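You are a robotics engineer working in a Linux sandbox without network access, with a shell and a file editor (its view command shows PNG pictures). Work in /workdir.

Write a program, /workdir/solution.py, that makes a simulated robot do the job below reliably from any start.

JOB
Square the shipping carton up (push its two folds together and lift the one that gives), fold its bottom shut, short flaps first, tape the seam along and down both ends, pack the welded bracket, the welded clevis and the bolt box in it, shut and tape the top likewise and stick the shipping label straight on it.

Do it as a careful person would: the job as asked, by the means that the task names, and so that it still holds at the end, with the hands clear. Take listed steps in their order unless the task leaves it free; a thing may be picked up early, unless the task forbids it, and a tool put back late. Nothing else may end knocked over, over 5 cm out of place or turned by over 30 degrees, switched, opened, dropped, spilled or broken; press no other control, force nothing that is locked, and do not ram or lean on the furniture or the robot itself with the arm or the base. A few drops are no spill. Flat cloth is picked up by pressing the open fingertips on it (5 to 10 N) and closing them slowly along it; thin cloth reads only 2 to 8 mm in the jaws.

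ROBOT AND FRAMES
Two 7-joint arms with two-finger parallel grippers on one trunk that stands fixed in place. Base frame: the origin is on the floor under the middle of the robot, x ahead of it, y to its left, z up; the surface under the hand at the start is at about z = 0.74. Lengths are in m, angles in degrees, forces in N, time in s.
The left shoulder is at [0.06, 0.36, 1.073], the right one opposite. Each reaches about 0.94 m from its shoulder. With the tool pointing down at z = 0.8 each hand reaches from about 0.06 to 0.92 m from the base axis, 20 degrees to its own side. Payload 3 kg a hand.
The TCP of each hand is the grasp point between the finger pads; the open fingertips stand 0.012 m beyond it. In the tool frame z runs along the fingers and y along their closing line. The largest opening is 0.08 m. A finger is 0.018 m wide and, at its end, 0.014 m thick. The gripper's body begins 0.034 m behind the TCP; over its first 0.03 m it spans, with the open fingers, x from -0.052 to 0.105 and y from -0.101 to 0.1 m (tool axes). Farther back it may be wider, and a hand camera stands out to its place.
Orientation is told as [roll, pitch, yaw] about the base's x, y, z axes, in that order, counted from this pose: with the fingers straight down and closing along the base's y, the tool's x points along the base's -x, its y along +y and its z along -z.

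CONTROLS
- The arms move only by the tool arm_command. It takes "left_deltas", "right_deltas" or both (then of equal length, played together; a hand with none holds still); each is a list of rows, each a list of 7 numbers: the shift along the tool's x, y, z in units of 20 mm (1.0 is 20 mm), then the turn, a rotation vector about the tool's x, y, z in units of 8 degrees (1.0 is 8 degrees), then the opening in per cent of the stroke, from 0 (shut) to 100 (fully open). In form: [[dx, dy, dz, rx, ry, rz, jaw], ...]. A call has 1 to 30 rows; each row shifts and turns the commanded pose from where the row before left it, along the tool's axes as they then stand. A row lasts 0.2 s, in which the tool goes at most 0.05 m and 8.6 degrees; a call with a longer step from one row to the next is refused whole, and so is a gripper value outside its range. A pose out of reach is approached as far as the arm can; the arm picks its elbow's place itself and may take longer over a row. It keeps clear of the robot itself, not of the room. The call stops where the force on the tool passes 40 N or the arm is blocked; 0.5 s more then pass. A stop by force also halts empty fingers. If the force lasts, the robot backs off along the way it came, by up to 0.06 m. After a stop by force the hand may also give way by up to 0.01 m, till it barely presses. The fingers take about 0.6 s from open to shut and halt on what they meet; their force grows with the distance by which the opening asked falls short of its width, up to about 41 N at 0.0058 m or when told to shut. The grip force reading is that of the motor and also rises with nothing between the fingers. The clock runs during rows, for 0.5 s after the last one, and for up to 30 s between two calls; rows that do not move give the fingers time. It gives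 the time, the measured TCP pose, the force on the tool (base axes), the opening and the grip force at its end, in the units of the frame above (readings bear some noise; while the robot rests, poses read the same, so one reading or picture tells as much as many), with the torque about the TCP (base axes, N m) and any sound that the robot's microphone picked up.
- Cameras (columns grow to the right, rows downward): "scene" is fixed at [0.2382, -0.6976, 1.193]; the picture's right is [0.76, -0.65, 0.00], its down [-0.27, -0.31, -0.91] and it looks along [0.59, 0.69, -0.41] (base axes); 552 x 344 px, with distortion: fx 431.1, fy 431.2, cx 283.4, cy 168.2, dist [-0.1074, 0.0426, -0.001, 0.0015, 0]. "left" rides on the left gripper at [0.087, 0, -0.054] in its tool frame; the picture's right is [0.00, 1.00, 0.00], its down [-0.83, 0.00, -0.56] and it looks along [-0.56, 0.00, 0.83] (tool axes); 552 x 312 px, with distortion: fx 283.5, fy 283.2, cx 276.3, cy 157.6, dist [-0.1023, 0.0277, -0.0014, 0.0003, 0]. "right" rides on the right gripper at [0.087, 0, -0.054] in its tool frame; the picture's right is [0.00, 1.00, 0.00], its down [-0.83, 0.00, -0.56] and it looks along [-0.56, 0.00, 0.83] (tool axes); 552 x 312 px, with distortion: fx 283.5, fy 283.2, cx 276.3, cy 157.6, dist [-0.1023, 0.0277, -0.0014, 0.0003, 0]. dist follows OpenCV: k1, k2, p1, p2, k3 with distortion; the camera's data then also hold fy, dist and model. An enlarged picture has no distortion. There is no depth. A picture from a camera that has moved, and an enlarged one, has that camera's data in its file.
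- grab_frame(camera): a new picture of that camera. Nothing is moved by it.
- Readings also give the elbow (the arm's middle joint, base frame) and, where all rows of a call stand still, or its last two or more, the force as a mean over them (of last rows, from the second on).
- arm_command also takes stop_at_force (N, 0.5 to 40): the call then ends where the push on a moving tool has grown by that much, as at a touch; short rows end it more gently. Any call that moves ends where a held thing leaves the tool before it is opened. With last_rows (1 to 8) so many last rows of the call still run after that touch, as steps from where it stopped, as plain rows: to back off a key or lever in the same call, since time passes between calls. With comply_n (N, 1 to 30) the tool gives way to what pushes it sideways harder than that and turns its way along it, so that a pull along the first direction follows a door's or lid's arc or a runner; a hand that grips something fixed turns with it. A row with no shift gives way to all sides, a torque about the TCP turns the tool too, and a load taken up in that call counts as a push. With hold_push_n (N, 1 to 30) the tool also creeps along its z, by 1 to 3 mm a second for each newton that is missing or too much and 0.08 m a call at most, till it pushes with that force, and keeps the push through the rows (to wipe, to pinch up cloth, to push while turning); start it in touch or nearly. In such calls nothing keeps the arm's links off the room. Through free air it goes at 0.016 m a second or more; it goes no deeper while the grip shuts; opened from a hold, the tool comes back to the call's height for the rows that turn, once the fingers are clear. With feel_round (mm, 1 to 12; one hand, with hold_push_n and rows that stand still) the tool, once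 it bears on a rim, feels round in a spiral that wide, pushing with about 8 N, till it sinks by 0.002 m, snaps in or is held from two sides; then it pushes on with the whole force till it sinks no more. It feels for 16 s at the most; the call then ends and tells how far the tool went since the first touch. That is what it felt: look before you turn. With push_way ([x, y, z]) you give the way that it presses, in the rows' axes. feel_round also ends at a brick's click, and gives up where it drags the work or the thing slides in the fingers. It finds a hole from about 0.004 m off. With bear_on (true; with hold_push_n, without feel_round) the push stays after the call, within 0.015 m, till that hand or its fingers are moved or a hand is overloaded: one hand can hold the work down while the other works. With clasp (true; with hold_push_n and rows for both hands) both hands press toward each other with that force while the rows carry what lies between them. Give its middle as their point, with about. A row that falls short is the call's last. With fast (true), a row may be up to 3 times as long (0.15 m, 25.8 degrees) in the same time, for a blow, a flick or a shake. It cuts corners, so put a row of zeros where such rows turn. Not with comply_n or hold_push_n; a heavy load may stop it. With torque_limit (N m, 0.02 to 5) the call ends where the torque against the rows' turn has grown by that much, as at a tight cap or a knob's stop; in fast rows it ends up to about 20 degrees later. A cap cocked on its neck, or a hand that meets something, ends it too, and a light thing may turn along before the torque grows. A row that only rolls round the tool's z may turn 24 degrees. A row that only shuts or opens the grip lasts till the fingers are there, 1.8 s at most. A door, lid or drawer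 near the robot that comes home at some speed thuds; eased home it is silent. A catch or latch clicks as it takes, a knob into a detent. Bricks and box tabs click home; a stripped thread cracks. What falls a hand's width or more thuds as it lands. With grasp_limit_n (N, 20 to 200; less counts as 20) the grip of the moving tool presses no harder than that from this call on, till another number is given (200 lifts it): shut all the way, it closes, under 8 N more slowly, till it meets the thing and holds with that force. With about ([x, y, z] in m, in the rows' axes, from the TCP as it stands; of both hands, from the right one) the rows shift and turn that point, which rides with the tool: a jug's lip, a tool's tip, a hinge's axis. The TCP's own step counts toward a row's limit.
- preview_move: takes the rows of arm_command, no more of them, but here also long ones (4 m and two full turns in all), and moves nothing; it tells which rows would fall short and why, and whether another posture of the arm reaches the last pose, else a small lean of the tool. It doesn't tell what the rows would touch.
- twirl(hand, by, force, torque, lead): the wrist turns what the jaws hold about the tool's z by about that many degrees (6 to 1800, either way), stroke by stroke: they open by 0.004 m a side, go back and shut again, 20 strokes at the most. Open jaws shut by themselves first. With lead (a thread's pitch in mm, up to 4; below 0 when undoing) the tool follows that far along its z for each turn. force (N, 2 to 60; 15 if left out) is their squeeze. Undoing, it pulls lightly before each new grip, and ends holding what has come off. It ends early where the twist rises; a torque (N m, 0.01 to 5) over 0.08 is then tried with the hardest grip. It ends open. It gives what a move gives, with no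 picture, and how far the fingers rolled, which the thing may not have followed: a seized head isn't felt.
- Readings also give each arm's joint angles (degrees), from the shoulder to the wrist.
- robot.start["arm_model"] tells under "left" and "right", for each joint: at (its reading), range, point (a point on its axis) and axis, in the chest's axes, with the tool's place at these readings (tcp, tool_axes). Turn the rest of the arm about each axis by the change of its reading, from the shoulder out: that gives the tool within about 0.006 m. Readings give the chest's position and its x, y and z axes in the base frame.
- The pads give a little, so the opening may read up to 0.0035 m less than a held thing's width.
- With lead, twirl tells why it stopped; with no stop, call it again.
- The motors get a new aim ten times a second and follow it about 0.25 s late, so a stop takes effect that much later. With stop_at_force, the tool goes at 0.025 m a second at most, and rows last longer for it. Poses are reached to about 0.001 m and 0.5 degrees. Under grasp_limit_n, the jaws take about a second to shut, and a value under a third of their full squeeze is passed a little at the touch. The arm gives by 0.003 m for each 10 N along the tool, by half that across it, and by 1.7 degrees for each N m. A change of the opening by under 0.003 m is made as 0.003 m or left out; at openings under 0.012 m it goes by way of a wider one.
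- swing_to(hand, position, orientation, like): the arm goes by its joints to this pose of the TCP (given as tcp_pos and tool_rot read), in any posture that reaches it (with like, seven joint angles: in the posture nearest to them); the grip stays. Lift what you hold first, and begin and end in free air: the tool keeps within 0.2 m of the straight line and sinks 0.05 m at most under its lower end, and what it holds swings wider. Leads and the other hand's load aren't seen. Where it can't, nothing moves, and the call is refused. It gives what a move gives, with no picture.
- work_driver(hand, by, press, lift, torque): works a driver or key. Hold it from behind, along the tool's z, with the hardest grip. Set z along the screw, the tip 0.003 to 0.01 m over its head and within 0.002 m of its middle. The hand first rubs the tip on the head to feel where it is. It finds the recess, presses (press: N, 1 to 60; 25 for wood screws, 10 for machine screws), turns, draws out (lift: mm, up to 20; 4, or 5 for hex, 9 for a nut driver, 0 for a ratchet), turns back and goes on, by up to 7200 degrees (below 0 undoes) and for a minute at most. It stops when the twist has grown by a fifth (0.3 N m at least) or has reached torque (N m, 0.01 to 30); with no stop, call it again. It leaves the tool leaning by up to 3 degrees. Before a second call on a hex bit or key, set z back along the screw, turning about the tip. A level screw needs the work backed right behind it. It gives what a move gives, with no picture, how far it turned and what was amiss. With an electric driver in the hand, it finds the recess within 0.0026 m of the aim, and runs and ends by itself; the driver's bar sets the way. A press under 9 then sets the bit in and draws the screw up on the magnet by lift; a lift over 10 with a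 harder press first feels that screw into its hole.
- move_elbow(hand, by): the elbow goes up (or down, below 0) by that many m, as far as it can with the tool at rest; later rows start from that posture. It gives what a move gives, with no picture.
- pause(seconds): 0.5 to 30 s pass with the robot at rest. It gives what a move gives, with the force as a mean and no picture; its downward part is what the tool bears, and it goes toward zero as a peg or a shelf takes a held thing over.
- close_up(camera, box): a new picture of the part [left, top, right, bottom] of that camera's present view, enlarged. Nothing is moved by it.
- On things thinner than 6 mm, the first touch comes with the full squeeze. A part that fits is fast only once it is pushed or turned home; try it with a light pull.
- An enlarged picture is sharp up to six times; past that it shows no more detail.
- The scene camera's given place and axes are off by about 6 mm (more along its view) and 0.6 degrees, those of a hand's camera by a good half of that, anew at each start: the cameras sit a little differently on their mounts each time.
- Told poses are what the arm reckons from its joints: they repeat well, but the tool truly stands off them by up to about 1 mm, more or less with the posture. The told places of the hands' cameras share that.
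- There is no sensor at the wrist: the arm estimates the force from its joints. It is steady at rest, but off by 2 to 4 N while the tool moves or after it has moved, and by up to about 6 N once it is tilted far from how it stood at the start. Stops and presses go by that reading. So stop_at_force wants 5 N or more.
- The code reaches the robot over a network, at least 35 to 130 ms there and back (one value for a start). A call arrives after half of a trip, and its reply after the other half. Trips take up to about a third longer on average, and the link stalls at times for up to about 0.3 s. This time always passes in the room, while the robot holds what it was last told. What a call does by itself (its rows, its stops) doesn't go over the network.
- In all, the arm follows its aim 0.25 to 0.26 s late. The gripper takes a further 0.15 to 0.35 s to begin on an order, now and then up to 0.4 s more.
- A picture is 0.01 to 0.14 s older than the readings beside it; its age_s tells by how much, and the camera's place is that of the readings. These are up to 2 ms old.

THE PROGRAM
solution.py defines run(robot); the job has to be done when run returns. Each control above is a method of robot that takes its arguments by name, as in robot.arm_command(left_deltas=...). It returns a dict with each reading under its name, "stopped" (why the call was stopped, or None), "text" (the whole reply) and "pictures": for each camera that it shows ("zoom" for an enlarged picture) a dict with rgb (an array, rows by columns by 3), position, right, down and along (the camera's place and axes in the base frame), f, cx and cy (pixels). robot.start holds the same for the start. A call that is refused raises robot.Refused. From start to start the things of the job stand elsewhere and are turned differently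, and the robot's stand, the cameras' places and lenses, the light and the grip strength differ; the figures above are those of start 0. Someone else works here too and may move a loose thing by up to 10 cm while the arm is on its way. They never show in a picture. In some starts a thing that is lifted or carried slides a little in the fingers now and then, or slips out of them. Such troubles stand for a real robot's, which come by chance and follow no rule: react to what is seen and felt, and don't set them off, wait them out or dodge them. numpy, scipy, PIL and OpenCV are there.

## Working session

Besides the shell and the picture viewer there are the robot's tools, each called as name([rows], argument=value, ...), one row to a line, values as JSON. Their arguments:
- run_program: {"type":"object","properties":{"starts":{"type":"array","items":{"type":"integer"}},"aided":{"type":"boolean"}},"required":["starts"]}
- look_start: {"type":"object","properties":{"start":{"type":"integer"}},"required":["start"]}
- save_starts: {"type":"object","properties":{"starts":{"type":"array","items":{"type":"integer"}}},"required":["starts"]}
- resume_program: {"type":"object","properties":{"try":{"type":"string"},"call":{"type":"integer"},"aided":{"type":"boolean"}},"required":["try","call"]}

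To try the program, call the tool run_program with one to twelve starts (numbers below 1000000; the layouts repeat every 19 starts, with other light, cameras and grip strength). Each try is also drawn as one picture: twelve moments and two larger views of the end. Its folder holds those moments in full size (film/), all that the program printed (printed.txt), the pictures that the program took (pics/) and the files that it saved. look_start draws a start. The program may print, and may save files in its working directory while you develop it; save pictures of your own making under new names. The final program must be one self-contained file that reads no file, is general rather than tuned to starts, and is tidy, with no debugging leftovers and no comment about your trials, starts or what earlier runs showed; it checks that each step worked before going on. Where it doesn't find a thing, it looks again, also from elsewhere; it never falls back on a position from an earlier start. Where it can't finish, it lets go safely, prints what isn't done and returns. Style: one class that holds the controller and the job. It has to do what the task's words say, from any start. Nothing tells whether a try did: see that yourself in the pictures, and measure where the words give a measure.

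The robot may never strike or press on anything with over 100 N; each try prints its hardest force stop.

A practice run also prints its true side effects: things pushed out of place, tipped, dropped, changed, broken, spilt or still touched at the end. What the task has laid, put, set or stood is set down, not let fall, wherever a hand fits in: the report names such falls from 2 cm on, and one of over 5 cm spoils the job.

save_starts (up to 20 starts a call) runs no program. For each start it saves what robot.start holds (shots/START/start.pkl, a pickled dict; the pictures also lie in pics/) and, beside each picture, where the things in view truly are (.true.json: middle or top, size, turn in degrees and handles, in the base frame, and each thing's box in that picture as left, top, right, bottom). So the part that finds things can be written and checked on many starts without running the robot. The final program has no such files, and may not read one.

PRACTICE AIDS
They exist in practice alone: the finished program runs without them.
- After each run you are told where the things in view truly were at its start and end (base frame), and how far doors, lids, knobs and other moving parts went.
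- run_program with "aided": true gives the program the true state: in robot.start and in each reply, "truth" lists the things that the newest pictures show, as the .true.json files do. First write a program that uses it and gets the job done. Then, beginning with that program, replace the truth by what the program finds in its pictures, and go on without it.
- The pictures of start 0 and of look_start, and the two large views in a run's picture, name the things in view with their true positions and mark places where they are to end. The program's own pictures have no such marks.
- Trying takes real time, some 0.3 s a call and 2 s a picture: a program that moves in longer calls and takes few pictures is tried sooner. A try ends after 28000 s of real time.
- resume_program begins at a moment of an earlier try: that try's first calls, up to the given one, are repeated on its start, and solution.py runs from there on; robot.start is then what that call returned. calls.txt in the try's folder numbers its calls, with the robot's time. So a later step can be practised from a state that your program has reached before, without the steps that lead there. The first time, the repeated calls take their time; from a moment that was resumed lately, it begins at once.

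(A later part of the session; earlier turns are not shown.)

```bash
cd /workdir; sed -n 255,385p src/f_job.py
```

```text
    def take_gun(self):
        """Grips the gun by its handle and lifts it."""
        x, y, heading = self.places["gun"]
        grasp = np.array([x, y, TABLE]) + turn(UP, heading) @ GUN_GRIP, hand(heading + 180, GUN_LEAN)
        self.grip_handle(grasp)
        self.carried, self.gun_home, self.gun_slide = ("right", "gun", grasp), self.places["gun"], 0.0
        self.shift("right", UP * 0.03, step=0.015)

    def longest_stroke(self, points, spin=0.0):
        """The right fingertips' poses along as many points as some stance reaches; an upright hand turns by spin."""
        def stroke(azimuth, lean):
            poses = [touch(hand(azimuth + spin * share * (lean == 0), lean), point, UP)
                     for point, share in zip(points, np.linspace(-0.5, 0.5, len(points)))]
            return list(takewhile(lambda pose: self.room("right", pose, "gun") > -0.005, poses))

        stances = (200, 0), (270, 0), (200, 25), (240, 25), (270, 25), (375, -55), (350, -55)
        return max((stroke(*stance) for stance in stances), key=len)

    def tip_gun(self):
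        """Pushes a gun that stands on edge over toward its place; False if the fingers don't get beside it."""
        roll, heading = placed([GUN_ROLL], self.places["gun"], TABLE + 0.045)[0], self.places["gun"][2]
        push = way(heading + 90) * np.sign(way(heading + 90)[:2] @ (self.gun_home[:2] - [0.1, 0.05] - roll[:2]))
        poses = self.longest_stroke([roll - push * 0.055, roll + push * 0.025])
        if len(poses) == 2:
            self.jaw["right"] = 0
            self.travel({"right": raised(poses[0], 0.06)}, 0.97)
            self.go("right", poses[0], stop_at_force=8)
            self.shift("right", push * 0.08, step=0.01)
            self.shift("right", UP * 0.08)
            self.places["gun"] = self.places["gun"] + push * 0.08
        return len(poses) == 2

    def drag_gun(self):
        """Presses two fingertips on the roll and slides the gun toward its place."""
        start, goal = (placed([GUN_ROLL], place, TABLE + 0.029)[0] for place in (self.places["gun"], self.gun_home))
        close = np.linalg.norm(goal - start) < 0.12
        spin = np.clip(wrap(self.gun_home[2] - self.places["gun"][2]), -100, 100) if close else 0.0
        poses = self.longest_stroke([start + (goal - start) * [share ** 2, share, 0]
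                                     for share in np.linspace(0, 1, 9)], spin)
        if len(poses) < 2:
            raise RuntimeError("the tape gun lies out of reach")
        self.jaw["right"] = 50
        self.travel({"right": raised(poses[0], 0.07)}, 0.97)
        self.go("right", raised(poses[0], -0.012), stop_at_force=6)
        top = self.aim["right"][0][2] - poses[0][0][2]
        top -= self.press("right", self.aim["right"], 9)
        self.go("right", *[raised(pose, top) for pose in poses], step=0.012)
        self.shift("right", UP * 0.06)
        self.places["gun"] = self.places["gun"] + (poses[-1][0] - poses[0][0])

    def turn_gun_over(self):
        """Lifts the upturned gun by its tail, so that it hangs, gives it a half turn and lays it down again."""
        tail, heading = placed([np.array([-0.138, 0.036, 0.029])], self.places["gun"])[0], self.places["gun"][2]
        head = np.minimum(tail + way(heading) * 0.288, [0.84, 1, 1])
        arc = [(head + 0.288 * (UP * sin(slope) - way(heading) * cos(slope)), hand(heading + 180, 35))
               for slope in range(70, -1, -5)]
        self.grip_handle((tail, hand(heading + 360, -30)))
        self.go("right", (arc[2][0], hand(heading + 360, -30)), step=0.03)
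        self.travel({"right": raised(arc[0], 0.02)}, 1.07)
        self.go("right", *arc, step=0.015)
        self.grip("right", 60)
        self.shift("right", UP * 0.1)

    def restore_gun(self):
        """Brings a gun that has slipped back to where it was taken from, hub up."""
        def near():
            miss = self.gun_home - self.places["gun"]
            return np.hypot(*miss[:2]) < 0.025 and abs(wrap(miss[2])) < 12

        def mend():
            lie = self.tipped.get("gun")
            if lie == "upturned" and near():
                self.turn_gun_over()
            elif lie != "on edge" or not self.tip_gun():
                self.drag_gun()

        def restored():
            self.find("gun", "right")
            return near() and "gun" not in self.tipped

        if self.gun_home is not None and not restored():
            self.repeat(mend, restored, 12)
        self.gun_home = None

    def gun_route(self):
        """Poses that stand the gun up beside the carton and take it round to the far end, with its head low."""
        start, facing = self.carried[2]
        corners = [self.gun_pose(x, 0, 5, y=y) for x, y in ((0.06, -0.17), (0.145, -0.13), (0.145, 0))]
        bulk = np.vstack(placed(BOUNDS["gun"], self.places["gun"])) - start
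        spin = Rotation.from_matrix(corners[0][1] @ facing.T).as_rotvec()
        route = []
        for share in np.linspace(0.125, 1, 8):
            rotation = Rotation.from_rotvec(spin * share).as_matrix()
            height = TABLE + 0.025 - (bulk @ rotation[2]).min()
            route.append((np.array([*(start + (corners[0][0] - start) * share)[:2], height]), rotation @ facing))
        return route + [raised(corner, height - corner[0][2]) for corner in corners[1:]]

    def beside_carton(self):
        """The pose through which the gun passes between lying flat and standing over the seam."""
        return self.at(0.03, -0.26) * [1, 1, 0] + UP * 0.98, self.gun_pose(0, 0, 45)[1]

    def gun_sag(self):
        """How far the gun's head has sunk by prying the jaws open."""
        return 5 * np.clip(self.state["right_width"] - HANDLE, 0, 0.0015)

    def tape_end(self, sign, pitch):
        """Rolls the tape onto the far (+1) or near (-1) end in short strokes, each till the tape is heard to run."""
        # Going down, the roller would catch on the wall's upper edge, so there it only dabs.
        strokes = {1: [(-0.047, -0.042), (-0.033, -0.024), (-0.014, -0.003)],
                   -1: [(-0.009, -0.009), (-0.02, -0.031), (-0.037, -0.046)]}
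        deeper = 0.0
        for begin, end in strokes[sign]:
            for more in (0.0, 0.0025, 0.0025):
                deeper = min(deeper + more, 0.006)
                x = sign * (LENGTH / 2 + BOARD + ROLLER_RADIUS - deeper)
                self.go("right", *[self.gun_pose(x, h + self.gun_sag(), pitch, 90 - 90 * sign, force)
                                   for h, force in ((begin, -8), (begin, 6), (end, 10), (end, -8))], step=0.004)
                if self.heard("rip"):
                    break

    def tape_far_end_twisting(self):
        """One stroke while the wrist twists on: a weak grip bears more while it is pried. The gun slides a little."""
        def pose(h, force, twist):
            position, rotation = self.gun_pose(LENGTH / 2 + BOARD + ROLLER_RADIUS, h, 8, 0, force)
            return position, rotation @ turn(UP, twist)

        rolling = [pose(h, 10, np.interp(h, (-0.044, -0.038, 0.0), (2, 6, 13)))
                   for h in (-0.044, -0.041, *np.linspace(-0.038, 0, 8))]
        self.go("right", pose(-0.046, -2, 0), pose(-0.046, 6, 0), *rolling, pose(0, 4, 6), pose(0.002, -2, 0),
                step=0.006)
        self.gun_slide = 0.006
```

```bash
cd /workdir; ls runs/112_start316/film; cat src/b_motion.py
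```

```text
00_0s.png
01_26s.png
02_49s.png
03_75s.png
04_102s.png
05_129s.png
06_174s.png
07_222s.png
08_279s.png
09_349s.png
10_434s.png
11_517s.png
class Packer:
    """The controller and the job."""

    def __init__(self, robot):
        self.robot = robot
        self.state = robot.start
        self.aim = {side: self.pose(side) for side in SIGN}
        self.jaw = {side: 100.0 for side in SIGN}
        self.mount = {side: np.zeros(6) for side in SIGN}
        self.grey = {}
        self.front_edge, self.left_edge, self.midway = 0.5, 0.62, 0.0
        self.places = {}
        self.level, self.flaps = None, None
        self.carried = None
        self.gun_home, self.gun_slide = None, 0.0
        self.tipped = {}

    # ------------------------------------------------------------------ moving

    def pose(self, side):
        rotation = Rotation.from_euler("xyz", self.state[side + "_tool_rot"], degrees=True).as_matrix()
        return np.array(self.state[side + "_tcp_pos"]), rotation @ TOOL_DOWN

    def force(self, side):
        return np.array(self.state[side + "_force"])

    def heard(self, sound):
        return sound in str(self.state.get("heard"))

    def move(self, routes, step=0.045, **options):
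        """Plays each hand's poses together, in rows of at most step; True if a touch that was asked for ended it."""
        rows = {side: [] for side in routes}
        for poses in zip(*routes.values()):
            legs = {}
            for side, (position, rotation) in zip(routes, poses):
                start, facing = self.aim[side]
                legs[side] = position - start, Rotation.from_matrix(facing.T @ rotation).as_rotvec(), facing
                self.aim[side] = position, rotation
            count = int(np.ceil(max(max(np.linalg.norm(shift) / step, np.linalg.norm(spin) / np.radians(8.4), 0.5)
                                    for shift, spin, _ in legs.values()) - 1e-6))
            for side, (shift, spin, facing) in legs.items():
                for i in range(count):
                    local = (facing @ Rotation.from_rotvec(spin * i / count).as_matrix()).T @ shift
                    rows[side].append([*(local / count / 0.02).tolist(), *(np.degrees(spin) / count / 8).tolist(),
                                       float(self.jaw[side])])
        for first in range(0, max(map(len, rows.values()), default=0), 30):
            self.state = self.robot.arm_command(**{side + "_deltas": rows[side][first:first + 30] for side in rows},
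                                                **options)
            if self.state["stopped"] or "out of reach" in self.state["text"]:
                short = max(np.linalg.norm(self.pose(side)[0] - self.aim[side][0]) for side in routes)
                self.aim.update({side: self.pose(side) for side in (SIGN if self.state["stopped"] else routes)})
                if self.state["stopped"] and "stop_at_force" in options:
                    return True
                if self.state["stopped"] or short > 0.01:
                    raise RuntimeError(self.state["stopped"] or "a pose is out of reach")
        return False

    def go(self, side, *poses, jaw=None, **options):
        if jaw is not None:
            self.jaw[side] = jaw
        return self.move({side: poses}, **options)

    def go_both(self, *pairs, jaw=None, **options):
        if jaw is not None:
            self.jaw = dict.fromkeys(SIGN, jaw)
        return self.move(dict(zip(SIGN, zip(*pairs))), **options)

    def shift(self, side, vector, **options):
        return self.go(side, shifted(self.aim[side], vector), **options)

    def grip(self, side, jaw):
        self.go(side, self.aim[side], jaw=jaw)
        return self.state[side + "_width"]

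    @staticmethod
    def wrist_angle(side, rotation):
        """The camera's azimuth, counted on within the range that this wrist turns through."""
        middle = 180 - 55 * SIGN[side]
        return middle + wrap(bearing(rotation[:, 0]) - middle)

    def reaches(self, side, pose, margin=0.0):
        arm = pose[0] - 0.207 * pose[1][:, 2] - [0.06, 0.36 * SIGN[side], 1.073]
        twist = self.wrist_angle(side, pose[1]) - bearing(arm) - (180 - 45 * SIGN[side])
        return np.linalg.norm(arm) < 0.785 - margin and abs(twist) < 145 and pose[0][1] * SIGN[side] > margin - 0.3

    def travel(self, goals, height=1.05, **options):
        """Up to a free height, across while the wrist turns the way it can, and on to each goal."""
        routes = {}
        for side, goal in goals.items():
            start = self.aim[side]
            first, last = (raised(pose, max(0.0, height - pose[0][2])) for pose in (start, goal))
            begin, end = self.wrist_angle(side, start[1]), self.wrist_angle(side, goal[1])
            spin = Rotation.from_matrix(turn(UP, begin - end) @ goal[1] @ start[1].T).as_rotvec()
            across = [(first[0] + (last[0] - first[0]) * t,
                       turn(UP, (end - begin) * t) @ Rotation.from_rotvec(spin * t).as_matrix() @ start[1])
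                      for t in (0.5, 1)]
            routes[side] = [first, *across, goal]
        self.move(routes, **options)

    def swivel(self, side):
        """How far the elbow has swung outward; far to either side, the shoulder soon runs into its ends."""
        return self.state[side + "_joint angles"][2]

    def rest(self, *sides):
        """Takes the hands out of the way and their elbows back up; a high arm with a joint at its end swings there."""
        def away(side):
            return np.linalg.norm(spots[side] - self.aim[side][0]) > 0.01

        spots = {side: np.array([0.5, 0.5 * SIGN[side], 1.07]) for side in sides}
        try:
            self.travel({side: (spots[side], hand(180)) for side in sides if away(side)})
        except RuntimeError:
            if self.state["stopped"] or min(self.aim[side][0][2] for side in sides) < 0.99:
                raise
        for side in sides:
            if away(side) or not -26 < self.swivel(side) < 8:
                posture = [-15.0 * SIGN[side], -12.0, 0.0, 135.0, 0.0, 60.0, -15.0 * SIGN[side]]
                with suppress(self.robot.Refused):
                    self.state = self.robot.swing_to(hand=side, position=spots[side].tolist(), orientation=[0.0] * 3,
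                                                     like=posture)
                self.aim[side] = self.pose(side)

    def press(self, side, pose, force):
        """Sinks from a pose that is in touch till the hand presses down with about this force; gives the depth."""
        depth = 0.0
        for _ in range(3):
            missing = force - self.force(side)[2]
            if abs(missing) < 2:
                break
            depth = np.clip(depth + missing / 2800, -0.012, 0.014)
            self.go(side, raised(pose, -depth), step=0.003)
        return depth

    def set_down(self, pose):
        """Lowers the carried thing onto the work top and draws the hand up from it."""
        side = self.carried[0]
        self.go(side, raised(pose, 0.012), step=0.02)
        self.go(side, raised(pose, -0.001), stop_at_force=8)
        self.carried = None
        self.grip(side, min(100, (self.state[side + "_width"] + 0.026) / 0.0008))
        self.shift(side, UP * 0.1)

    def let_go(self):
        """Puts back what is still carried, opens the hands a little and draws them up from whatever they touch."""
        self.state = self.robot.pause(seconds=0.8)
        self.aim = {side: self.pose(side) for side in SIGN}
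        if self.carried:
            side, name, grasp = self.carried
            if self.state[side + "_width"] > 0.002:
                with suppress(RuntimeError):
                    self.shift(side, [0, -0.15, 0.02] if name == "gun" else UP * max(0.03, 0.96 - self.aim[side][0][2]),
                               step=0.02)
                with suppress(RuntimeError):
                    if name == "gun":
                        self.go(side, self.beside_carton())
                    self.travel({side: raised(grasp, 0.05)}, 0.0 if name == "gun" else 0.96, step=0.03)
                    self.set_down(grasp)
            if self.carried:
                self.places[name], self.carried = np.array([*self.pose(side)[0][:2], self.places[name][2]]), None
        for side in SIGN:
            with suppress(RuntimeError):
                self.grip(side, min(100, self.state[side + "_width"] / 0.0008 + 25))
        for side in SIGN:
            with suppress(RuntimeError):
                self.shift(side, -0.02 * self.aim[side][1][:, 2], step=0.01)
                self.shift(side, UP * max(0.0, 1.03 - self.aim[side][0][2]), step=0.03)
        for side in (*SIGN, *SIGN):
            with suppress(RuntimeError):
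                self.rest(side)

    def repeat(self, action, done, tries=4):
        """Does the action till done() finds that it has worked."""
        reason = "it has no effect"
        for _ in range(tries):
            try:
                action()
            except (RuntimeError, self.robot.Refused) as trouble:
                reason = str(trouble)
                self.let_go()
            if done():
                return
        raise RuntimeError(reason)

    def view_pose(self, side, target, azimuth, tilt, distance):
        """A viewpoint on target; where it is too far for the arm, a more slanting one from nearer the shoulder."""
        target = np.array([*target, TABLE][:3])
        toward = azimuth + wrap(bearing([0.06, 0.36 * SIGN[side]] - target[:2]) - azimuth)
        for share in np.arange(0, 1.01, 0.05):
            pose = viewpoint(target, azimuth + (toward - azimuth) * share, tilt + 35 * share, distance + 0.15 * share)
            if self.reaches(side, pose, 0.01):
                break
        return pose

    def look(self, height=1.05, **wishes):
        """Views for each hand's (target, azimuth, tilt, distance)."""
        self.rest(*[side for side in wishes if self.swivel(side) < -45])
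        self.travel({side: self.view_pose(side, *wish) for side, wish in wishes.items()}, height)
        self.aim.update({side: self.pose(side) for side in wishes
                         if np.linalg.norm(self.pose(side)[0] - self.aim[side][0]) > 0.0025})
        return [self.shoot(side) for side in wishes]
```

```bash
cd /workdir; grep -H "left the tool" runs/*/log.txt | grep "^runs[^:]*:#" | grep -i "gun\|tape" | cut -c1-150 | sed 's/stopped in//; s/q-*[0-9].*!!//' ; grep -n "def room" -A32 src/e_parts.py; grep -n "GUN_\|HANDLE\|\"gun\"" src/a_geometry.py
```

```text
runs/082_start194/log.txt:#475 942 tape_once/return_gun R 713,-590,839 F-1,1,-1 w0.0g19  heard: snap  row 24 (rig
runs/082_start207/log.txt:#155 294 tape_once/return_gun R 697,-639,857 F0,-1,0 w0.0g25   row 24 (right hand): the 
runs/092_start214/log.txt:#132 247 tape_once/take_gun R 723,-740,801 F3,2,-3 w0.0g19   row 2 (right hand): the he
runs/092_start220/log.txt:#126 239 tape_once/draw_tape R 714,-545,884 F0,-3,-4 w0.0g18   row 6 (right hand): the he
runs/092_start220/log.txt:#186 351 tape_once/draw_tape R 705,-469,968 F-2,-3,-4 w0.0g23   row 14 (right hand): the 
runs/101_start265/log.txt:#151 277 tape_once/draw_tape R 712,-576,913 F0,-1,3 w0.0g29   row 8 (right hand): the h
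runs/101_start265/log.txt:#396 785 tape_once/draw_tape R 704,-631,828 F-0,-1,1 w0.0g28   row 3 (right hand): the h
runs/111_start304/log.txt:#369 779 tape_once/return_gun R 681,-456,914 F-0,2,-1 w0.0g30   row 17 (right hand): the
runs/112_start316/log.txt:#139 261 tape_once/draw_tape R 818,-285,1059 F0,-1,5 w0.0g23   row 25 (right hand): the he
runs/112_start324/log.txt:#364 762 tape_once/return_gun R 771,-507,821 F1,-1,-1 w0.0g17   row 24 (right hand): the 
runs/112_start325/log.txt:#390 804 return_gun/set_down R 715,-682,801 F-1,1,2 w0.0g22   row 2 (right hand): the hel
16:    def room(self, side, pose, name):
17-        """The clearance of a hand that is opened for the named part, at that pose and on its way there."""
18-        if not self.reaches(side, pose, 0.004):
19-            return -1.0
20-        points = hand_points(pose, self.opening(name))
21-        return min(points[:, 2].min() - TABLE,
22-                   *(self.clearance(points + UP * height, name) for height in (0, 0.04, 0.08)))
23-
24-    def grasps(self, name, place, packing):
25-        """Poses that hold a part across its width, the plainest first; for packing, it has to hang low from them."""
26-        _, deep, shallow = PARTS[name]
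27-        if name in self.tipped:
28-            ways = [(0, 0.772, 0, askew, 0) for askew in (0, 15, -15, 90)]
29-        elif not packing:
30-            slide = 0.006 if name == "clevis" else 0.02
31-            ways = [(lean, height, aside, askew, cant) for askew, cant in ((0, 0), (12, 0), (-12, 0), (0, 9), (0, -9))
32-                    for aside in (0, slide, -slide) for lean in (0, 20, -20, 35)
33-                    for height in (deep, shallow - (abs(lean) + abs(cant)) / 3000)]
34-        elif name == "bolt box":
35-            ways = [(30, 0.778, 0.025, 0, 0), (-30, 0.778, -0.025, 0, 0)]
36-        else:
37-            ways = [(0, shallow, 0, 0, 0)]
38-        return [(np.array([*place[:2], height]) + way(azimuth) * aside,
39-                 turn(way(azimuth), cant) @ hand(azimuth + askew, lean))
40-                for lean, height, aside, askew, cant in ways
41-                for azimuth in 180 + wrap(place[2], 180) + np.array([0, 180])]
42-
43-    def best_grasp(self, side, name, place, packing):
44-        """The first grasp with ample room, else the one with the most; None if there is no room."""
45-        best, most = None, 0.0015
46-        for pose in self.grasps(name, place, packing):
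47-            gap = self.room(side, pose, name)
48-            if gap > most:
29:GUN_ROLL = np.array([0.0365, 0.0095, 0.029])
30:GUN_GRIP, GUN_LEAN, HANDLE = np.array([-0.042, -0.017, 0.029]), 19, 0.022
44:TINTS = {"card": (0.17, -0.25), "tape": (0.45, -0.72), "gun": (0.8, 0.0),
166:    "gun": [np.vstack([block((-0.1515, -0.024), (-0.0272, -0.0072), (0.015, 0.0425)),
176:          "gun": [SHAPES["gun"][0], disc(0.0365, 0.0095, 0.05, (0, 0.058)),
```

```bash
cd /workdir; cat src/a_geometry.py
```

```text
"""Makes up a shipping carton, packs it, seals it and labels it, with two arms and their hand cameras.

A pose is (position, rotation matrix) of a TCP in the base frame; lengths are in m, angles in degrees.
Things are found by fitting the outline of a few convex solids to a colour in the pictures.
"""
from contextlib import suppress
from itertools import takewhile

import cv2
import numpy as np
from scipy.spatial.transform import Rotation

UP = np.array([0.0, 0.0, 1.0])
SIGN = {"left": 1, "right": -1}
OTHER = {"left": "right", "right": "left"}
TOOL_DOWN = np.diag([-1.0, 1.0, -1.0])
CAMERA_PLACE = np.array([0.087, 0.0, -0.054])
CAMERA_TILT = 34.0
TABLE = 0.74

# The carton: hinge lines, board, and the height of its middle on open flaps and on its shut bottom.
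LENGTH, WIDTH, FLAP, BOARD = 0.22, 0.15, 0.075, 0.0035
SHORT_HINGE, LONG_HINGE = 0.047, 0.051
ON_FLAPS, ON_BOTTOM = TABLE + 0.126, TABLE + 0.052

# The tape gun: the middle of its roll and where it is gripped (in its own frame), the lean at which the handle's tail
# bears on the hand, so that the head can't sag, and the roller and the blade as seen from the grip (toward the tail,
# toward the roll).
GUN_ROLL = np.array([0.0365, 0.0095, 0.029])
GUN_GRIP, GUN_LEAN, HANDLE = np.array([-0.042, -0.017, 0.029]), 19, 0.022
ROLLER, BLADE, ROLLER_RADIUS = np.array([-0.184, -0.0335]), np.array([-0.1735, -0.0085]), 0.012

# The label is three stiff panels long; the feeder's place is that of the label's middle on it.
PANEL, LABEL_HEIGHT = 0.038, 0.075

# The parts: the width that is gripped, and the TCP's height for a deep grip and for one by the very top.
PARTS = {"bracket": (0.006, 0.768, 0.783), "clevis": (0.027, 0.768, 0.784), "bolt box": (0.045, 0.762, 0.777)}

# Where the hand leaves each part in the carton (x, y, the hand's azimuth), and how far the part hangs under the TCP.
CORNERS = {"bracket": (0.046, 0.029, 180, 0.043), "clevis": (0.044, -0.033, 180, 0.044),
           "bolt box": (-0.046, 0, 0, 0.064)}

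# Colours as (log red/green, log blue/green) against the table's grey.
TINTS = {"card": (0.17, -0.25), "tape": (0.45, -0.72), "gun": (0.8, 0.0),
         "bracket": (-0.42, 0.52), "clevis": (0.16, -0.95), "bolt box": (-0.42, -0.28)}


def cos(degrees):
    return np.cos(np.radians(degrees))


def sin(degrees):
    return np.sin(np.radians(degrees))


def way(azimuth):
    return np.array([cos(azimuth), sin(azimuth), 0.0])


def bearing(vector):
    return np.degrees(np.arctan2(vector[1], vector[0]))


def wrap(angle, period=360.0):
    return (angle + period / 2) % period - period / 2


def turn(axis, degrees):
    return Rotation.from_rotvec(axis * np.radians(degrees)).as_matrix()


def axes(x, z):
    return np.column_stack([x, np.cross(z, x), z])


def hand(azimuth, lean=0.0):
    """Fingers down with the camera toward azimuth; the wrist then leans toward the camera's side."""
    return turn(way(azimuth + 90), lean) @ axes(way(azimuth), -UP)


def touch(rotation, point, normal, finger=0, half_opening=0.04):
    """The pose whose fingertips (or the one finger +1 or -1) just meet a face with this outward normal."""
    x, y, _ = np.tanh(8 * rotation.T @ normal)
    tip = [-0.009 * x, finger * (half_opening + 0.007) - abs(finger) * 0.007 * y, 0.012]
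    return point - rotation @ tip, rotation


def shifted(pose, vector):
    return pose[0] + vector, pose[1]


def raised(pose, height):
    return shifted(pose, UP * height)


def clasp(centre, azimuth, gap, roll, lean):
    """Both hands' poses with their fingertips gap to either side of centre, rolled about the line between them."""
    return [touch(turn(way(azimuth), roll) @ hand(azimuth + (0 if sign * lean > 0 else 180), lean),
                  centre + sign * gap * way(azimuth), sign * way(azimuth)) for sign in SIGN.values()]


def on_flap(hinge, outward, angle, radius, gap):
    """A point gap off the outer face of a flap that is turned inward by angle, and that face's normal."""
    normal = outward * cos(angle) + UP * sin(angle)
    return hinge + radius * (UP * cos(angle) - outward * sin(angle)) + normal * (BOARD / 2 + gap), normal


def pinch(hinge, heading, pitch, short):
    """Fingers that close in an upright plane, pitched down, with their tips short of a label's first hinge."""
    along = way(heading) * cos(pitch) - UP * sin(pitch)
    return hinge - (short + 0.012) * along, axes(way(heading + 90), along)


def viewpoint(target, azimuth, tilt, distance):
    """The pose whose camera looks at target from that side, tilted that far from straight above."""
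    rotation = hand(azimuth, tilt - CAMERA_TILT)
    return target + distance * (way(azimuth) * sin(tilt) + UP * cos(tilt)) - rotation @ CAMERA_PLACE, rotation


def block(xs, ys, zs):
    return np.array([(x, y, z) for x in xs for y in ys for z in zs], float)


def disc(x, y, radius, zs):
    return np.array([(x + radius * cos(a), y + radius * sin(a), z) for a in range(0, 360, 20) for z in zs])


def placed(solids, place, height=TABLE):
    """The solids put at place = (x, y, heading, ...)."""
    rotation = turn(UP, place[2])
    return [solid @ rotation.T + [place[0], place[1], height] for solid in solids]


def carton_shape(shear, flaps, lower):
    """Walls and flaps about the carton's middle; flaps (far, left, near, right) and lower are turned inward."""
    end, side = way(0) * LENGTH / 2, way(shear) * WIDTH / 2
    corners = [end - side, end + side, side - end, -end - side, end - side]
    solids = []
    for k, (a, b) in enumerate(zip(corners, corners[1:])):
        length, hinge = np.linalg.norm(b - a), (SHORT_HINGE, LONG_HINGE)[k % 2]
        along = (b - a) / length
        out = np.cross(along, UP)
        solids.append(a + block((0, length), (0, BOARD), (-hinge, hinge)) @ [along, out, UP])
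        flap = block((0.003, length - 0.003), (-BOARD / 2, BOARD / 2), (0, FLAP))
        for up, angle in ((UP, flaps[k]), (-UP, lower)):
            frame = [along, out * cos(angle) + up * sin(angle), up * cos(angle) - out * sin(angle)]
            solids.append(a + up * hinge + out * BOARD / 2 + flap @ frame)
    return solids


def lying_carton(place):
    """The carton on a long wall; place is (x, y, heading, shear), and a shear of 2 degrees is flat."""
    solids = [solid @ turn(way(0), 90).T for solid in carton_shape(place[3], (0, 0, 0, 0), 0)]
    return placed(solids, place, TABLE + BOARD + WIDTH / 2 * sin(place[3]))


def lug(ys):
    crown = [(0.0137 * cos(a), 0.027 + 0.0137 * sin(a)) for a in range(20, 161, 35)]
    return np.array([(x, y, z) for x, z in [(-0.022, 0.0045), (0.022, 0.0045), *crown] for y in ys])


SHAPES = {
    "bracket": [block((-0.04, 0.04), (-0.025, 0.025), (0, 0.006)), block((-0.04, 0.04), (-0.003, 0.003), (0, 0.038))],
    "clevis": [block((-0.033, 0.033), (-0.024, 0.024), (0, 0.0045)), lug((-0.0135, -0.008)), lug((0.008, 0.0135))],
    "bolt box": [block((-0.035, 0.035), (-0.0225, 0.0225), (0, 0.032))],
    "gun": [np.vstack([block((-0.1515, -0.024), (-0.0272, -0.0072), (0.015, 0.0425)),
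                       block((-0.1515, -0.024), (-0.0247, -0.0097), (0.0125, 0.045))]),
            disc(0.0365, 0.0095, 0.0363, (0.053, 0.055))],
    "feeder": [block((-0.0237, 0.084), (-0.0587, 0.0587), (0, 0.0715))],
    "label": [block((-1.5 * PANEL, 1.5 * PANEL), (-PANEL, PANEL), (0, 0.0003))],
}

# Boxes round the things, and round the carton: lying, on its flaps, and on its bottom with the long flaps spread.
BOUNDS = {**SHAPES,
          "feeder": [*SHAPES["feeder"], block((-1.5 * PANEL, 0), (-PANEL, PANEL), (0.07, LABEL_HEIGHT + 0.002))],
          "gun": [SHAPES["gun"][0], disc(0.0365, 0.0095, 0.05, (0, 0.058)),
                  block((0.08, 0.154), (-0.063, -0.01), (0, 0.058))]}
CARTON_BOUNDS = {None: [block((-0.187, 0.187), (-0.127, 0.127), (0, 0.012))],
                 ON_FLAPS: [block((-0.116, 0.116), (-0.081, 0.081), (0, 0.254))],
                 ON_BOTTOM: [block((-0.116, 0.116), (-0.081, 0.081), (0, 0.18)),
                             block((-0.11, 0.11), (-0.153, 0.153), (0, 0.125))]}


def hand_shape(opening):
    """Two fingers, body, camera, the box opposite the camera, and wrist, in the tool frame."""
    half = opening / 2
    fingers = [np.vstack([block((-0.009, 0.009), (s * half, s * (half + 0.014)), [0.012]),
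                          block((-0.011, 0.011), (s * half, s * (half + 0.028)), [-0.034])]) for s in (1, -1)]
    return fingers + [block((-0.022, 0.022), (-0.101, 0.101), (-0.105, -0.034)),
                      block((0.07, 0.105), (-0.014, 0.014), (-0.072, -0.036)),
                      block((-0.052, -0.02), (-0.022, 0.022), (-0.08, -0.042)),
                      disc(0, 0, 0.055, (-0.26, -0.105))]


def hand_points(pose, opening):
    """Points all over the hand at this pose."""
    shares = np.linspace(0, 1, 9)[:, None, None, None]
    points = [(shares * solid[:, None] + (1 - shares) * solid).reshape(-1, 3) for solid in hand_shape(opening)[:5]]
    return np.vstack(points) @ pose[1].T + pose[0]
```

```bash
cd /workdir; cat src/d_find.py; sed -n 1,16p src/e_parts.py; sed -n 43,200p src/e_parts.py
```

```text
    # ------------------------------------------------------------------ finding

    def scan(self):
        """Views of the whole work top, a pair at a time."""
        for left, right, azimuth in ((0.12, -0.4, 180), (-0.02, -0.62, 160), (0.3, -0.15, 200), (0.12, -0.4, 130)):
            yield self.look(left=((0.72, left), azimuth, 22, 0.45), right=((0.72, right), 360 - azimuth, 22, 0.45))

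    def find(self, name, side):
        """Looks for a thing where it was last seen, and then everywhere; notes its place."""
        if name != "gun":
            self.rest(OTHER[side])
        for _ in range(3):
            if name in self.places:
                x, y, heading = self.places[name]
                wish = {"gun": ((x - 0.02, y, TABLE + 0.03), 260 + wrap(heading, 180), 20,
                                0.26 if self.gun_home is None else 0.42),
                        "feeder": ((x, y, TABLE + 0.07), 180 + heading, 35, 0.25)}.get(name, ((x, y), 180, 20, 0.28))
                place = self.spot(self.look(**{side: wish}), name)
                if place is not None:
                    self.places[name] = place
                    if np.hypot(place[0] - x, place[1] - y) < 0.03:
                        return place
                    continue
            self.places[name] = self.find_anywhere(name, lambda views: self.spot(views, name))
        raise RuntimeError(f"the {name} can't be made out")

    def find_anywhere(self, name, spot):
        for views in self.scan():
            place = spot(views)
            if place is not None:
                return place
        raise RuntimeError(f"the {name} isn't to be seen")

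    def view_lying(self):
        x, y = self.places["carton"][:2]
        return self.look(left=((x, y + 0.13), 90, 35, 0.4), right=((x, y - 0.08), 290, 30, 0.38))

    def find_lying(self):
        """Notes the place and the shear of the carton while it lies on a long wall."""
        for _ in range(2):
            views = self.view_lying()
            x, y, heading, _ = self.places["carton"]
            guesses = [(x + dx, y + dy, heading, shear) for dx in (-0.06, 0, 0.06) for dy in (-0.06, 0, 0.06)
                       for shear in (2, 25, 50, 80)]
            place, match = self.search(views, "card", lying_carton, [self.places["carton"], *guesses],
                                       (0.04, 0.04, 10, 15))
            if match > 0.6:
                self.places["carton"] = place
                return place
            self.places["carton"] = self.find_anywhere("carton", self.spot_flat)
        raise RuntimeError("the lying carton can't be made out")

    def standing_carton(self, values):
        """The upright carton; values are x, y, heading, shear and the upper flaps' angles (far, left, near, right)."""
        return placed(carton_shape(values[3], values[4:], 0 if self.level == ON_FLAPS else 90), values, self.level)

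    def view_standing(self, slant, sides):
        return self.look(**{side: (self.at(0, 0, -0.03), 190 - 90 * SIGN[side] + slant, 45, 0.4) for side in sides})

    def find_standing(self, *stands, sides=SIGN):
        """Notes the upright carton's place and gives its flaps' angles; stands are likely (short, long) angles."""
        x, y, heading = self.places["carton"][:3]
        views = []
        for slant, reach in ((0, 1), (35, 1), (-35, 3)):
            views += self.view_standing(slant, sides)
            steps = range(-reach, reach + 1)
            guesses = [(x + 0.05 * east, y + 0.05 * north, heading + 20 * turned, 90, *stand, *stand)
                       for stand in stands for east in steps for north in steps for turned in steps]
            values, match = self.search(views, "card", self.standing_carton, guesses,
                                        (0.03, 0.03, 10, 4, 15, 15, 15, 15))
            if match > 0.65 and len(views) > 1:
                self.places["carton"], self.flaps = values[:4], values[4:]
                return self.flaps
        raise RuntimeError("the upright carton can't be made out")

    def at(self, x, y, h=0.0):
        """The point x along the upright carton, y to its left and h over its long hinges."""
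        east, north, heading = self.places["carton"][:3]
        return np.array([east, north, self.level + LONG_HINGE + h]) + way(heading) * x + way(heading + 90) * y

    @property
    def heading(self):
        return self.places["carton"][2]

    def survey(self):
        """Finds the work top's edges and all things, and learns from the flat carton how the cameras sit."""
        views = next(self.scan())
        self.front_edge = self.table_edge(views, way(0), np.arange(0.44, 0.62, 0.002), np.arange(-0.5, 0.25, 0.01))
        self.left_edge = -self.table_edge(views, way(-90), np.arange(-0.58, -0.15, 0.002), np.arange(0.58, 0.86, 0.01))
        flat = self.spot_flat(views)
        self.places["carton"] = self.find_anywhere("carton", self.spot_flat) if flat is None else flat
        views += self.view_lying()
        values, match = self.fit(views, "card", lying_carton, self.places["carton"], (0.03, 0.03, 5, 0.05),
                                 calibrate=True)
        if match > 0.6:
            self.places["carton"], self.mount["left"], self.mount["right"] = values[:4], values[4:10], values[10:]
        for name in ("gun", "feeder", *PARTS):
            place = self.spot(views, name)
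            if place is None:
                self.find(name, "right" if name == "gun" else "left")
            else:
                self.places[name] = place
        gun, feeder = (np.vstack(placed(BOUNDS[name], self.places[name]))[:, 1] for name in ("gun", "feeder"))
        self.midway = (gun.max() + feeder.min()) / 2

    # ------------------------------------------------------------------ handling the parts

    def clearance(self, points, but):
        """How far the points keep from the bounding boxes of all things but one."""
        gap = 1.0
        for name, place in self.places.items():
            if name != but:
                local = (points - [place[0], place[1], TABLE]) @ turn(UP, place[2])
                for solid in BOUNDS.get(name) or CARTON_BOUNDS[self.level]:
                    gap = min(gap, np.maximum(solid.min(axis=0) - local, local - solid.max(axis=0)).max(axis=1).min())
        return gap

    def opening(self, name):
        return 0.04 if name == "gun" else 0.08 if name in self.tipped else PARTS[name][0] + 0.026

    def room(self, side, pose, name):
    def best_grasp(self, side, name, place, packing):
        """The first grasp with ample room, else the one with the most; None if there is no room."""
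        best, most = None, 0.0015
        for pose in self.grasps(name, place, packing):
            gap = self.room(side, pose, name)
            if gap > most:
                best, most = pose, gap
            if gap > 0.009:
                break
        return best

    def pick(self, side, name, packing):
        """Takes a part up after a last look from close above it; gives the grasp, or None if there is none now."""
        for _ in range(5):
            pose = self.best_grasp(side, name, self.places[name], packing)
            if pose is None:
                return None
            self.jaw[side] = 100
            self.travel({side: raised(pose, 0.11)}, 0.98)
            before, tipped, place = self.places[name], name in self.tipped, self.spot([self.shoot(side)], name)
            self.places[name] = self.find(name, side) if place is None else place
            if place is None or np.hypot(*(place - before)[:2]) > 0.012 or tipped != (name in self.tipped):
                continue
            spin = turn(UP, np.clip(wrap(place[2] - before[2], 180), -15, 15))
            pose = spin @ (pose[0] - [*before[:2], 0]) + [*place[:2], 0], spin @ pose[1]
            self.go(side, raised(pose, 0.06), jaw=self.opening(name) / 0.0008)
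            if not self.go(side, pose, stop_at_force=12):
                width = self.grip(side, 0)
                if width > 0.003 if tipped else abs(width - PARTS[name][0] + 0.001) < 0.004:
                    self.carried = side, name, pose
                    self.shift(side, UP * 0.03, step=0.01)
                    return pose
            self.grip(side, self.opening(name) / 0.0008)
            self.shift(side, UP * 0.1)
        raise RuntimeError(f"the {name} can't be gripped")

    def carry_height(self, name, start, end):
        """The least height of the TCP at which the hand and the part in it pass over all things between two poses."""
        bulk = np.vstack([disc(0, 0, 0.055, [TABLE - start[0][2]]),
                          *(hand_points((0, pose[1]), 0.04)[::5] for pose in (start, end))])
        points = (np.linspace(start[0], end[0], 12)[:, None] + bulk).reshape(-1, 3)
        return start[0][2] + next((lift for lift in (0.03, 0.06, 0.1)
                                   if self.clearance(points + UP * lift, name) > 0.012), 0.19)

    def free_spot(self, side, name, grasp, least_y):
        """A roomy place left of least_y where this hand can put the part, best in reach of the right hand."""
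        place, choices = self.places[name], []
        spin = turn(UP, wrap(200 - bearing(grasp[1][:, 0])))
        heading = wrap(place[2] + bearing(spin[:, 0]), 180)
        for x in np.arange(self.front_edge + 0.045, 0.86, 0.025):
            for y in np.arange(least_y, self.left_edge - 0.04, 0.02):
                pose = spin @ (grasp[0] - [*place[:2], 0]) + [x, y, 0], spin @ grasp[1]
                if self.reaches(side, pose, 0.015):
                    space = self.clearance(np.array([[x, y, TABLE]]), name)
                    handy = any(self.reaches("right", each, 0.015) for each in self.grasps(name, (x, y, heading), True))
                    bonus = handy * (0.05 if self.level == ON_BOTTOM else 0.012)
                    choices.append((min(space, 0.075) + bonus + 0.002 * y - 0.002 * x, pose, (x, y, heading)))
        for _, pose, spot in sorted(choices, key=lambda choice: -choice[0]):
            if self.room(side, pose, name) > 0.003:
                if self.level != ON_BOTTOM or self.best_grasp("right", name, spot, True):
                    return pose, np.array(spot)
        return None

    def relay(self, name, least_y):
        """Moves a part to a free spot left of least_y."""
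        for side in SIGN:
            grasp = self.best_grasp(side, name, self.places[name], False)
            if grasp is None or self.free_spot(side, name, grasp, least_y) is None:
                continue
            self.rest(OTHER[side])
            grasp = self.pick(side, name, False)
            if grasp is not None:
                pose, spot = self.free_spot(side, name, grasp, least_y) or (grasp, self.places[name])
                self.travel({side: raised(pose, 0.03)}, self.carry_height(name, grasp, pose), step=0.035)
                self.places[name] = spot
                self.set_down(pose)
                return
        raise RuntimeError(f"no hand can move the {name}")

    def clear_parts(self, least_y):
        """Moves the parts that are in the way of the work on the carton, as far as a hand gets at them."""
        def clear(place):
            return place[0] > 0.79 or place[1] > least_y - (0.06 if place[0] > self.front_edge + 0.15 else 0.01)

        for name in sorted(PARTS, key=lambda name: -self.places[name][1]):
            if not clear(self.places[name]):
                with suppress(RuntimeError):
                    self.repeat(lambda: self.relay(name, least_y), lambda: clear(self.find(name, "left")))
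```

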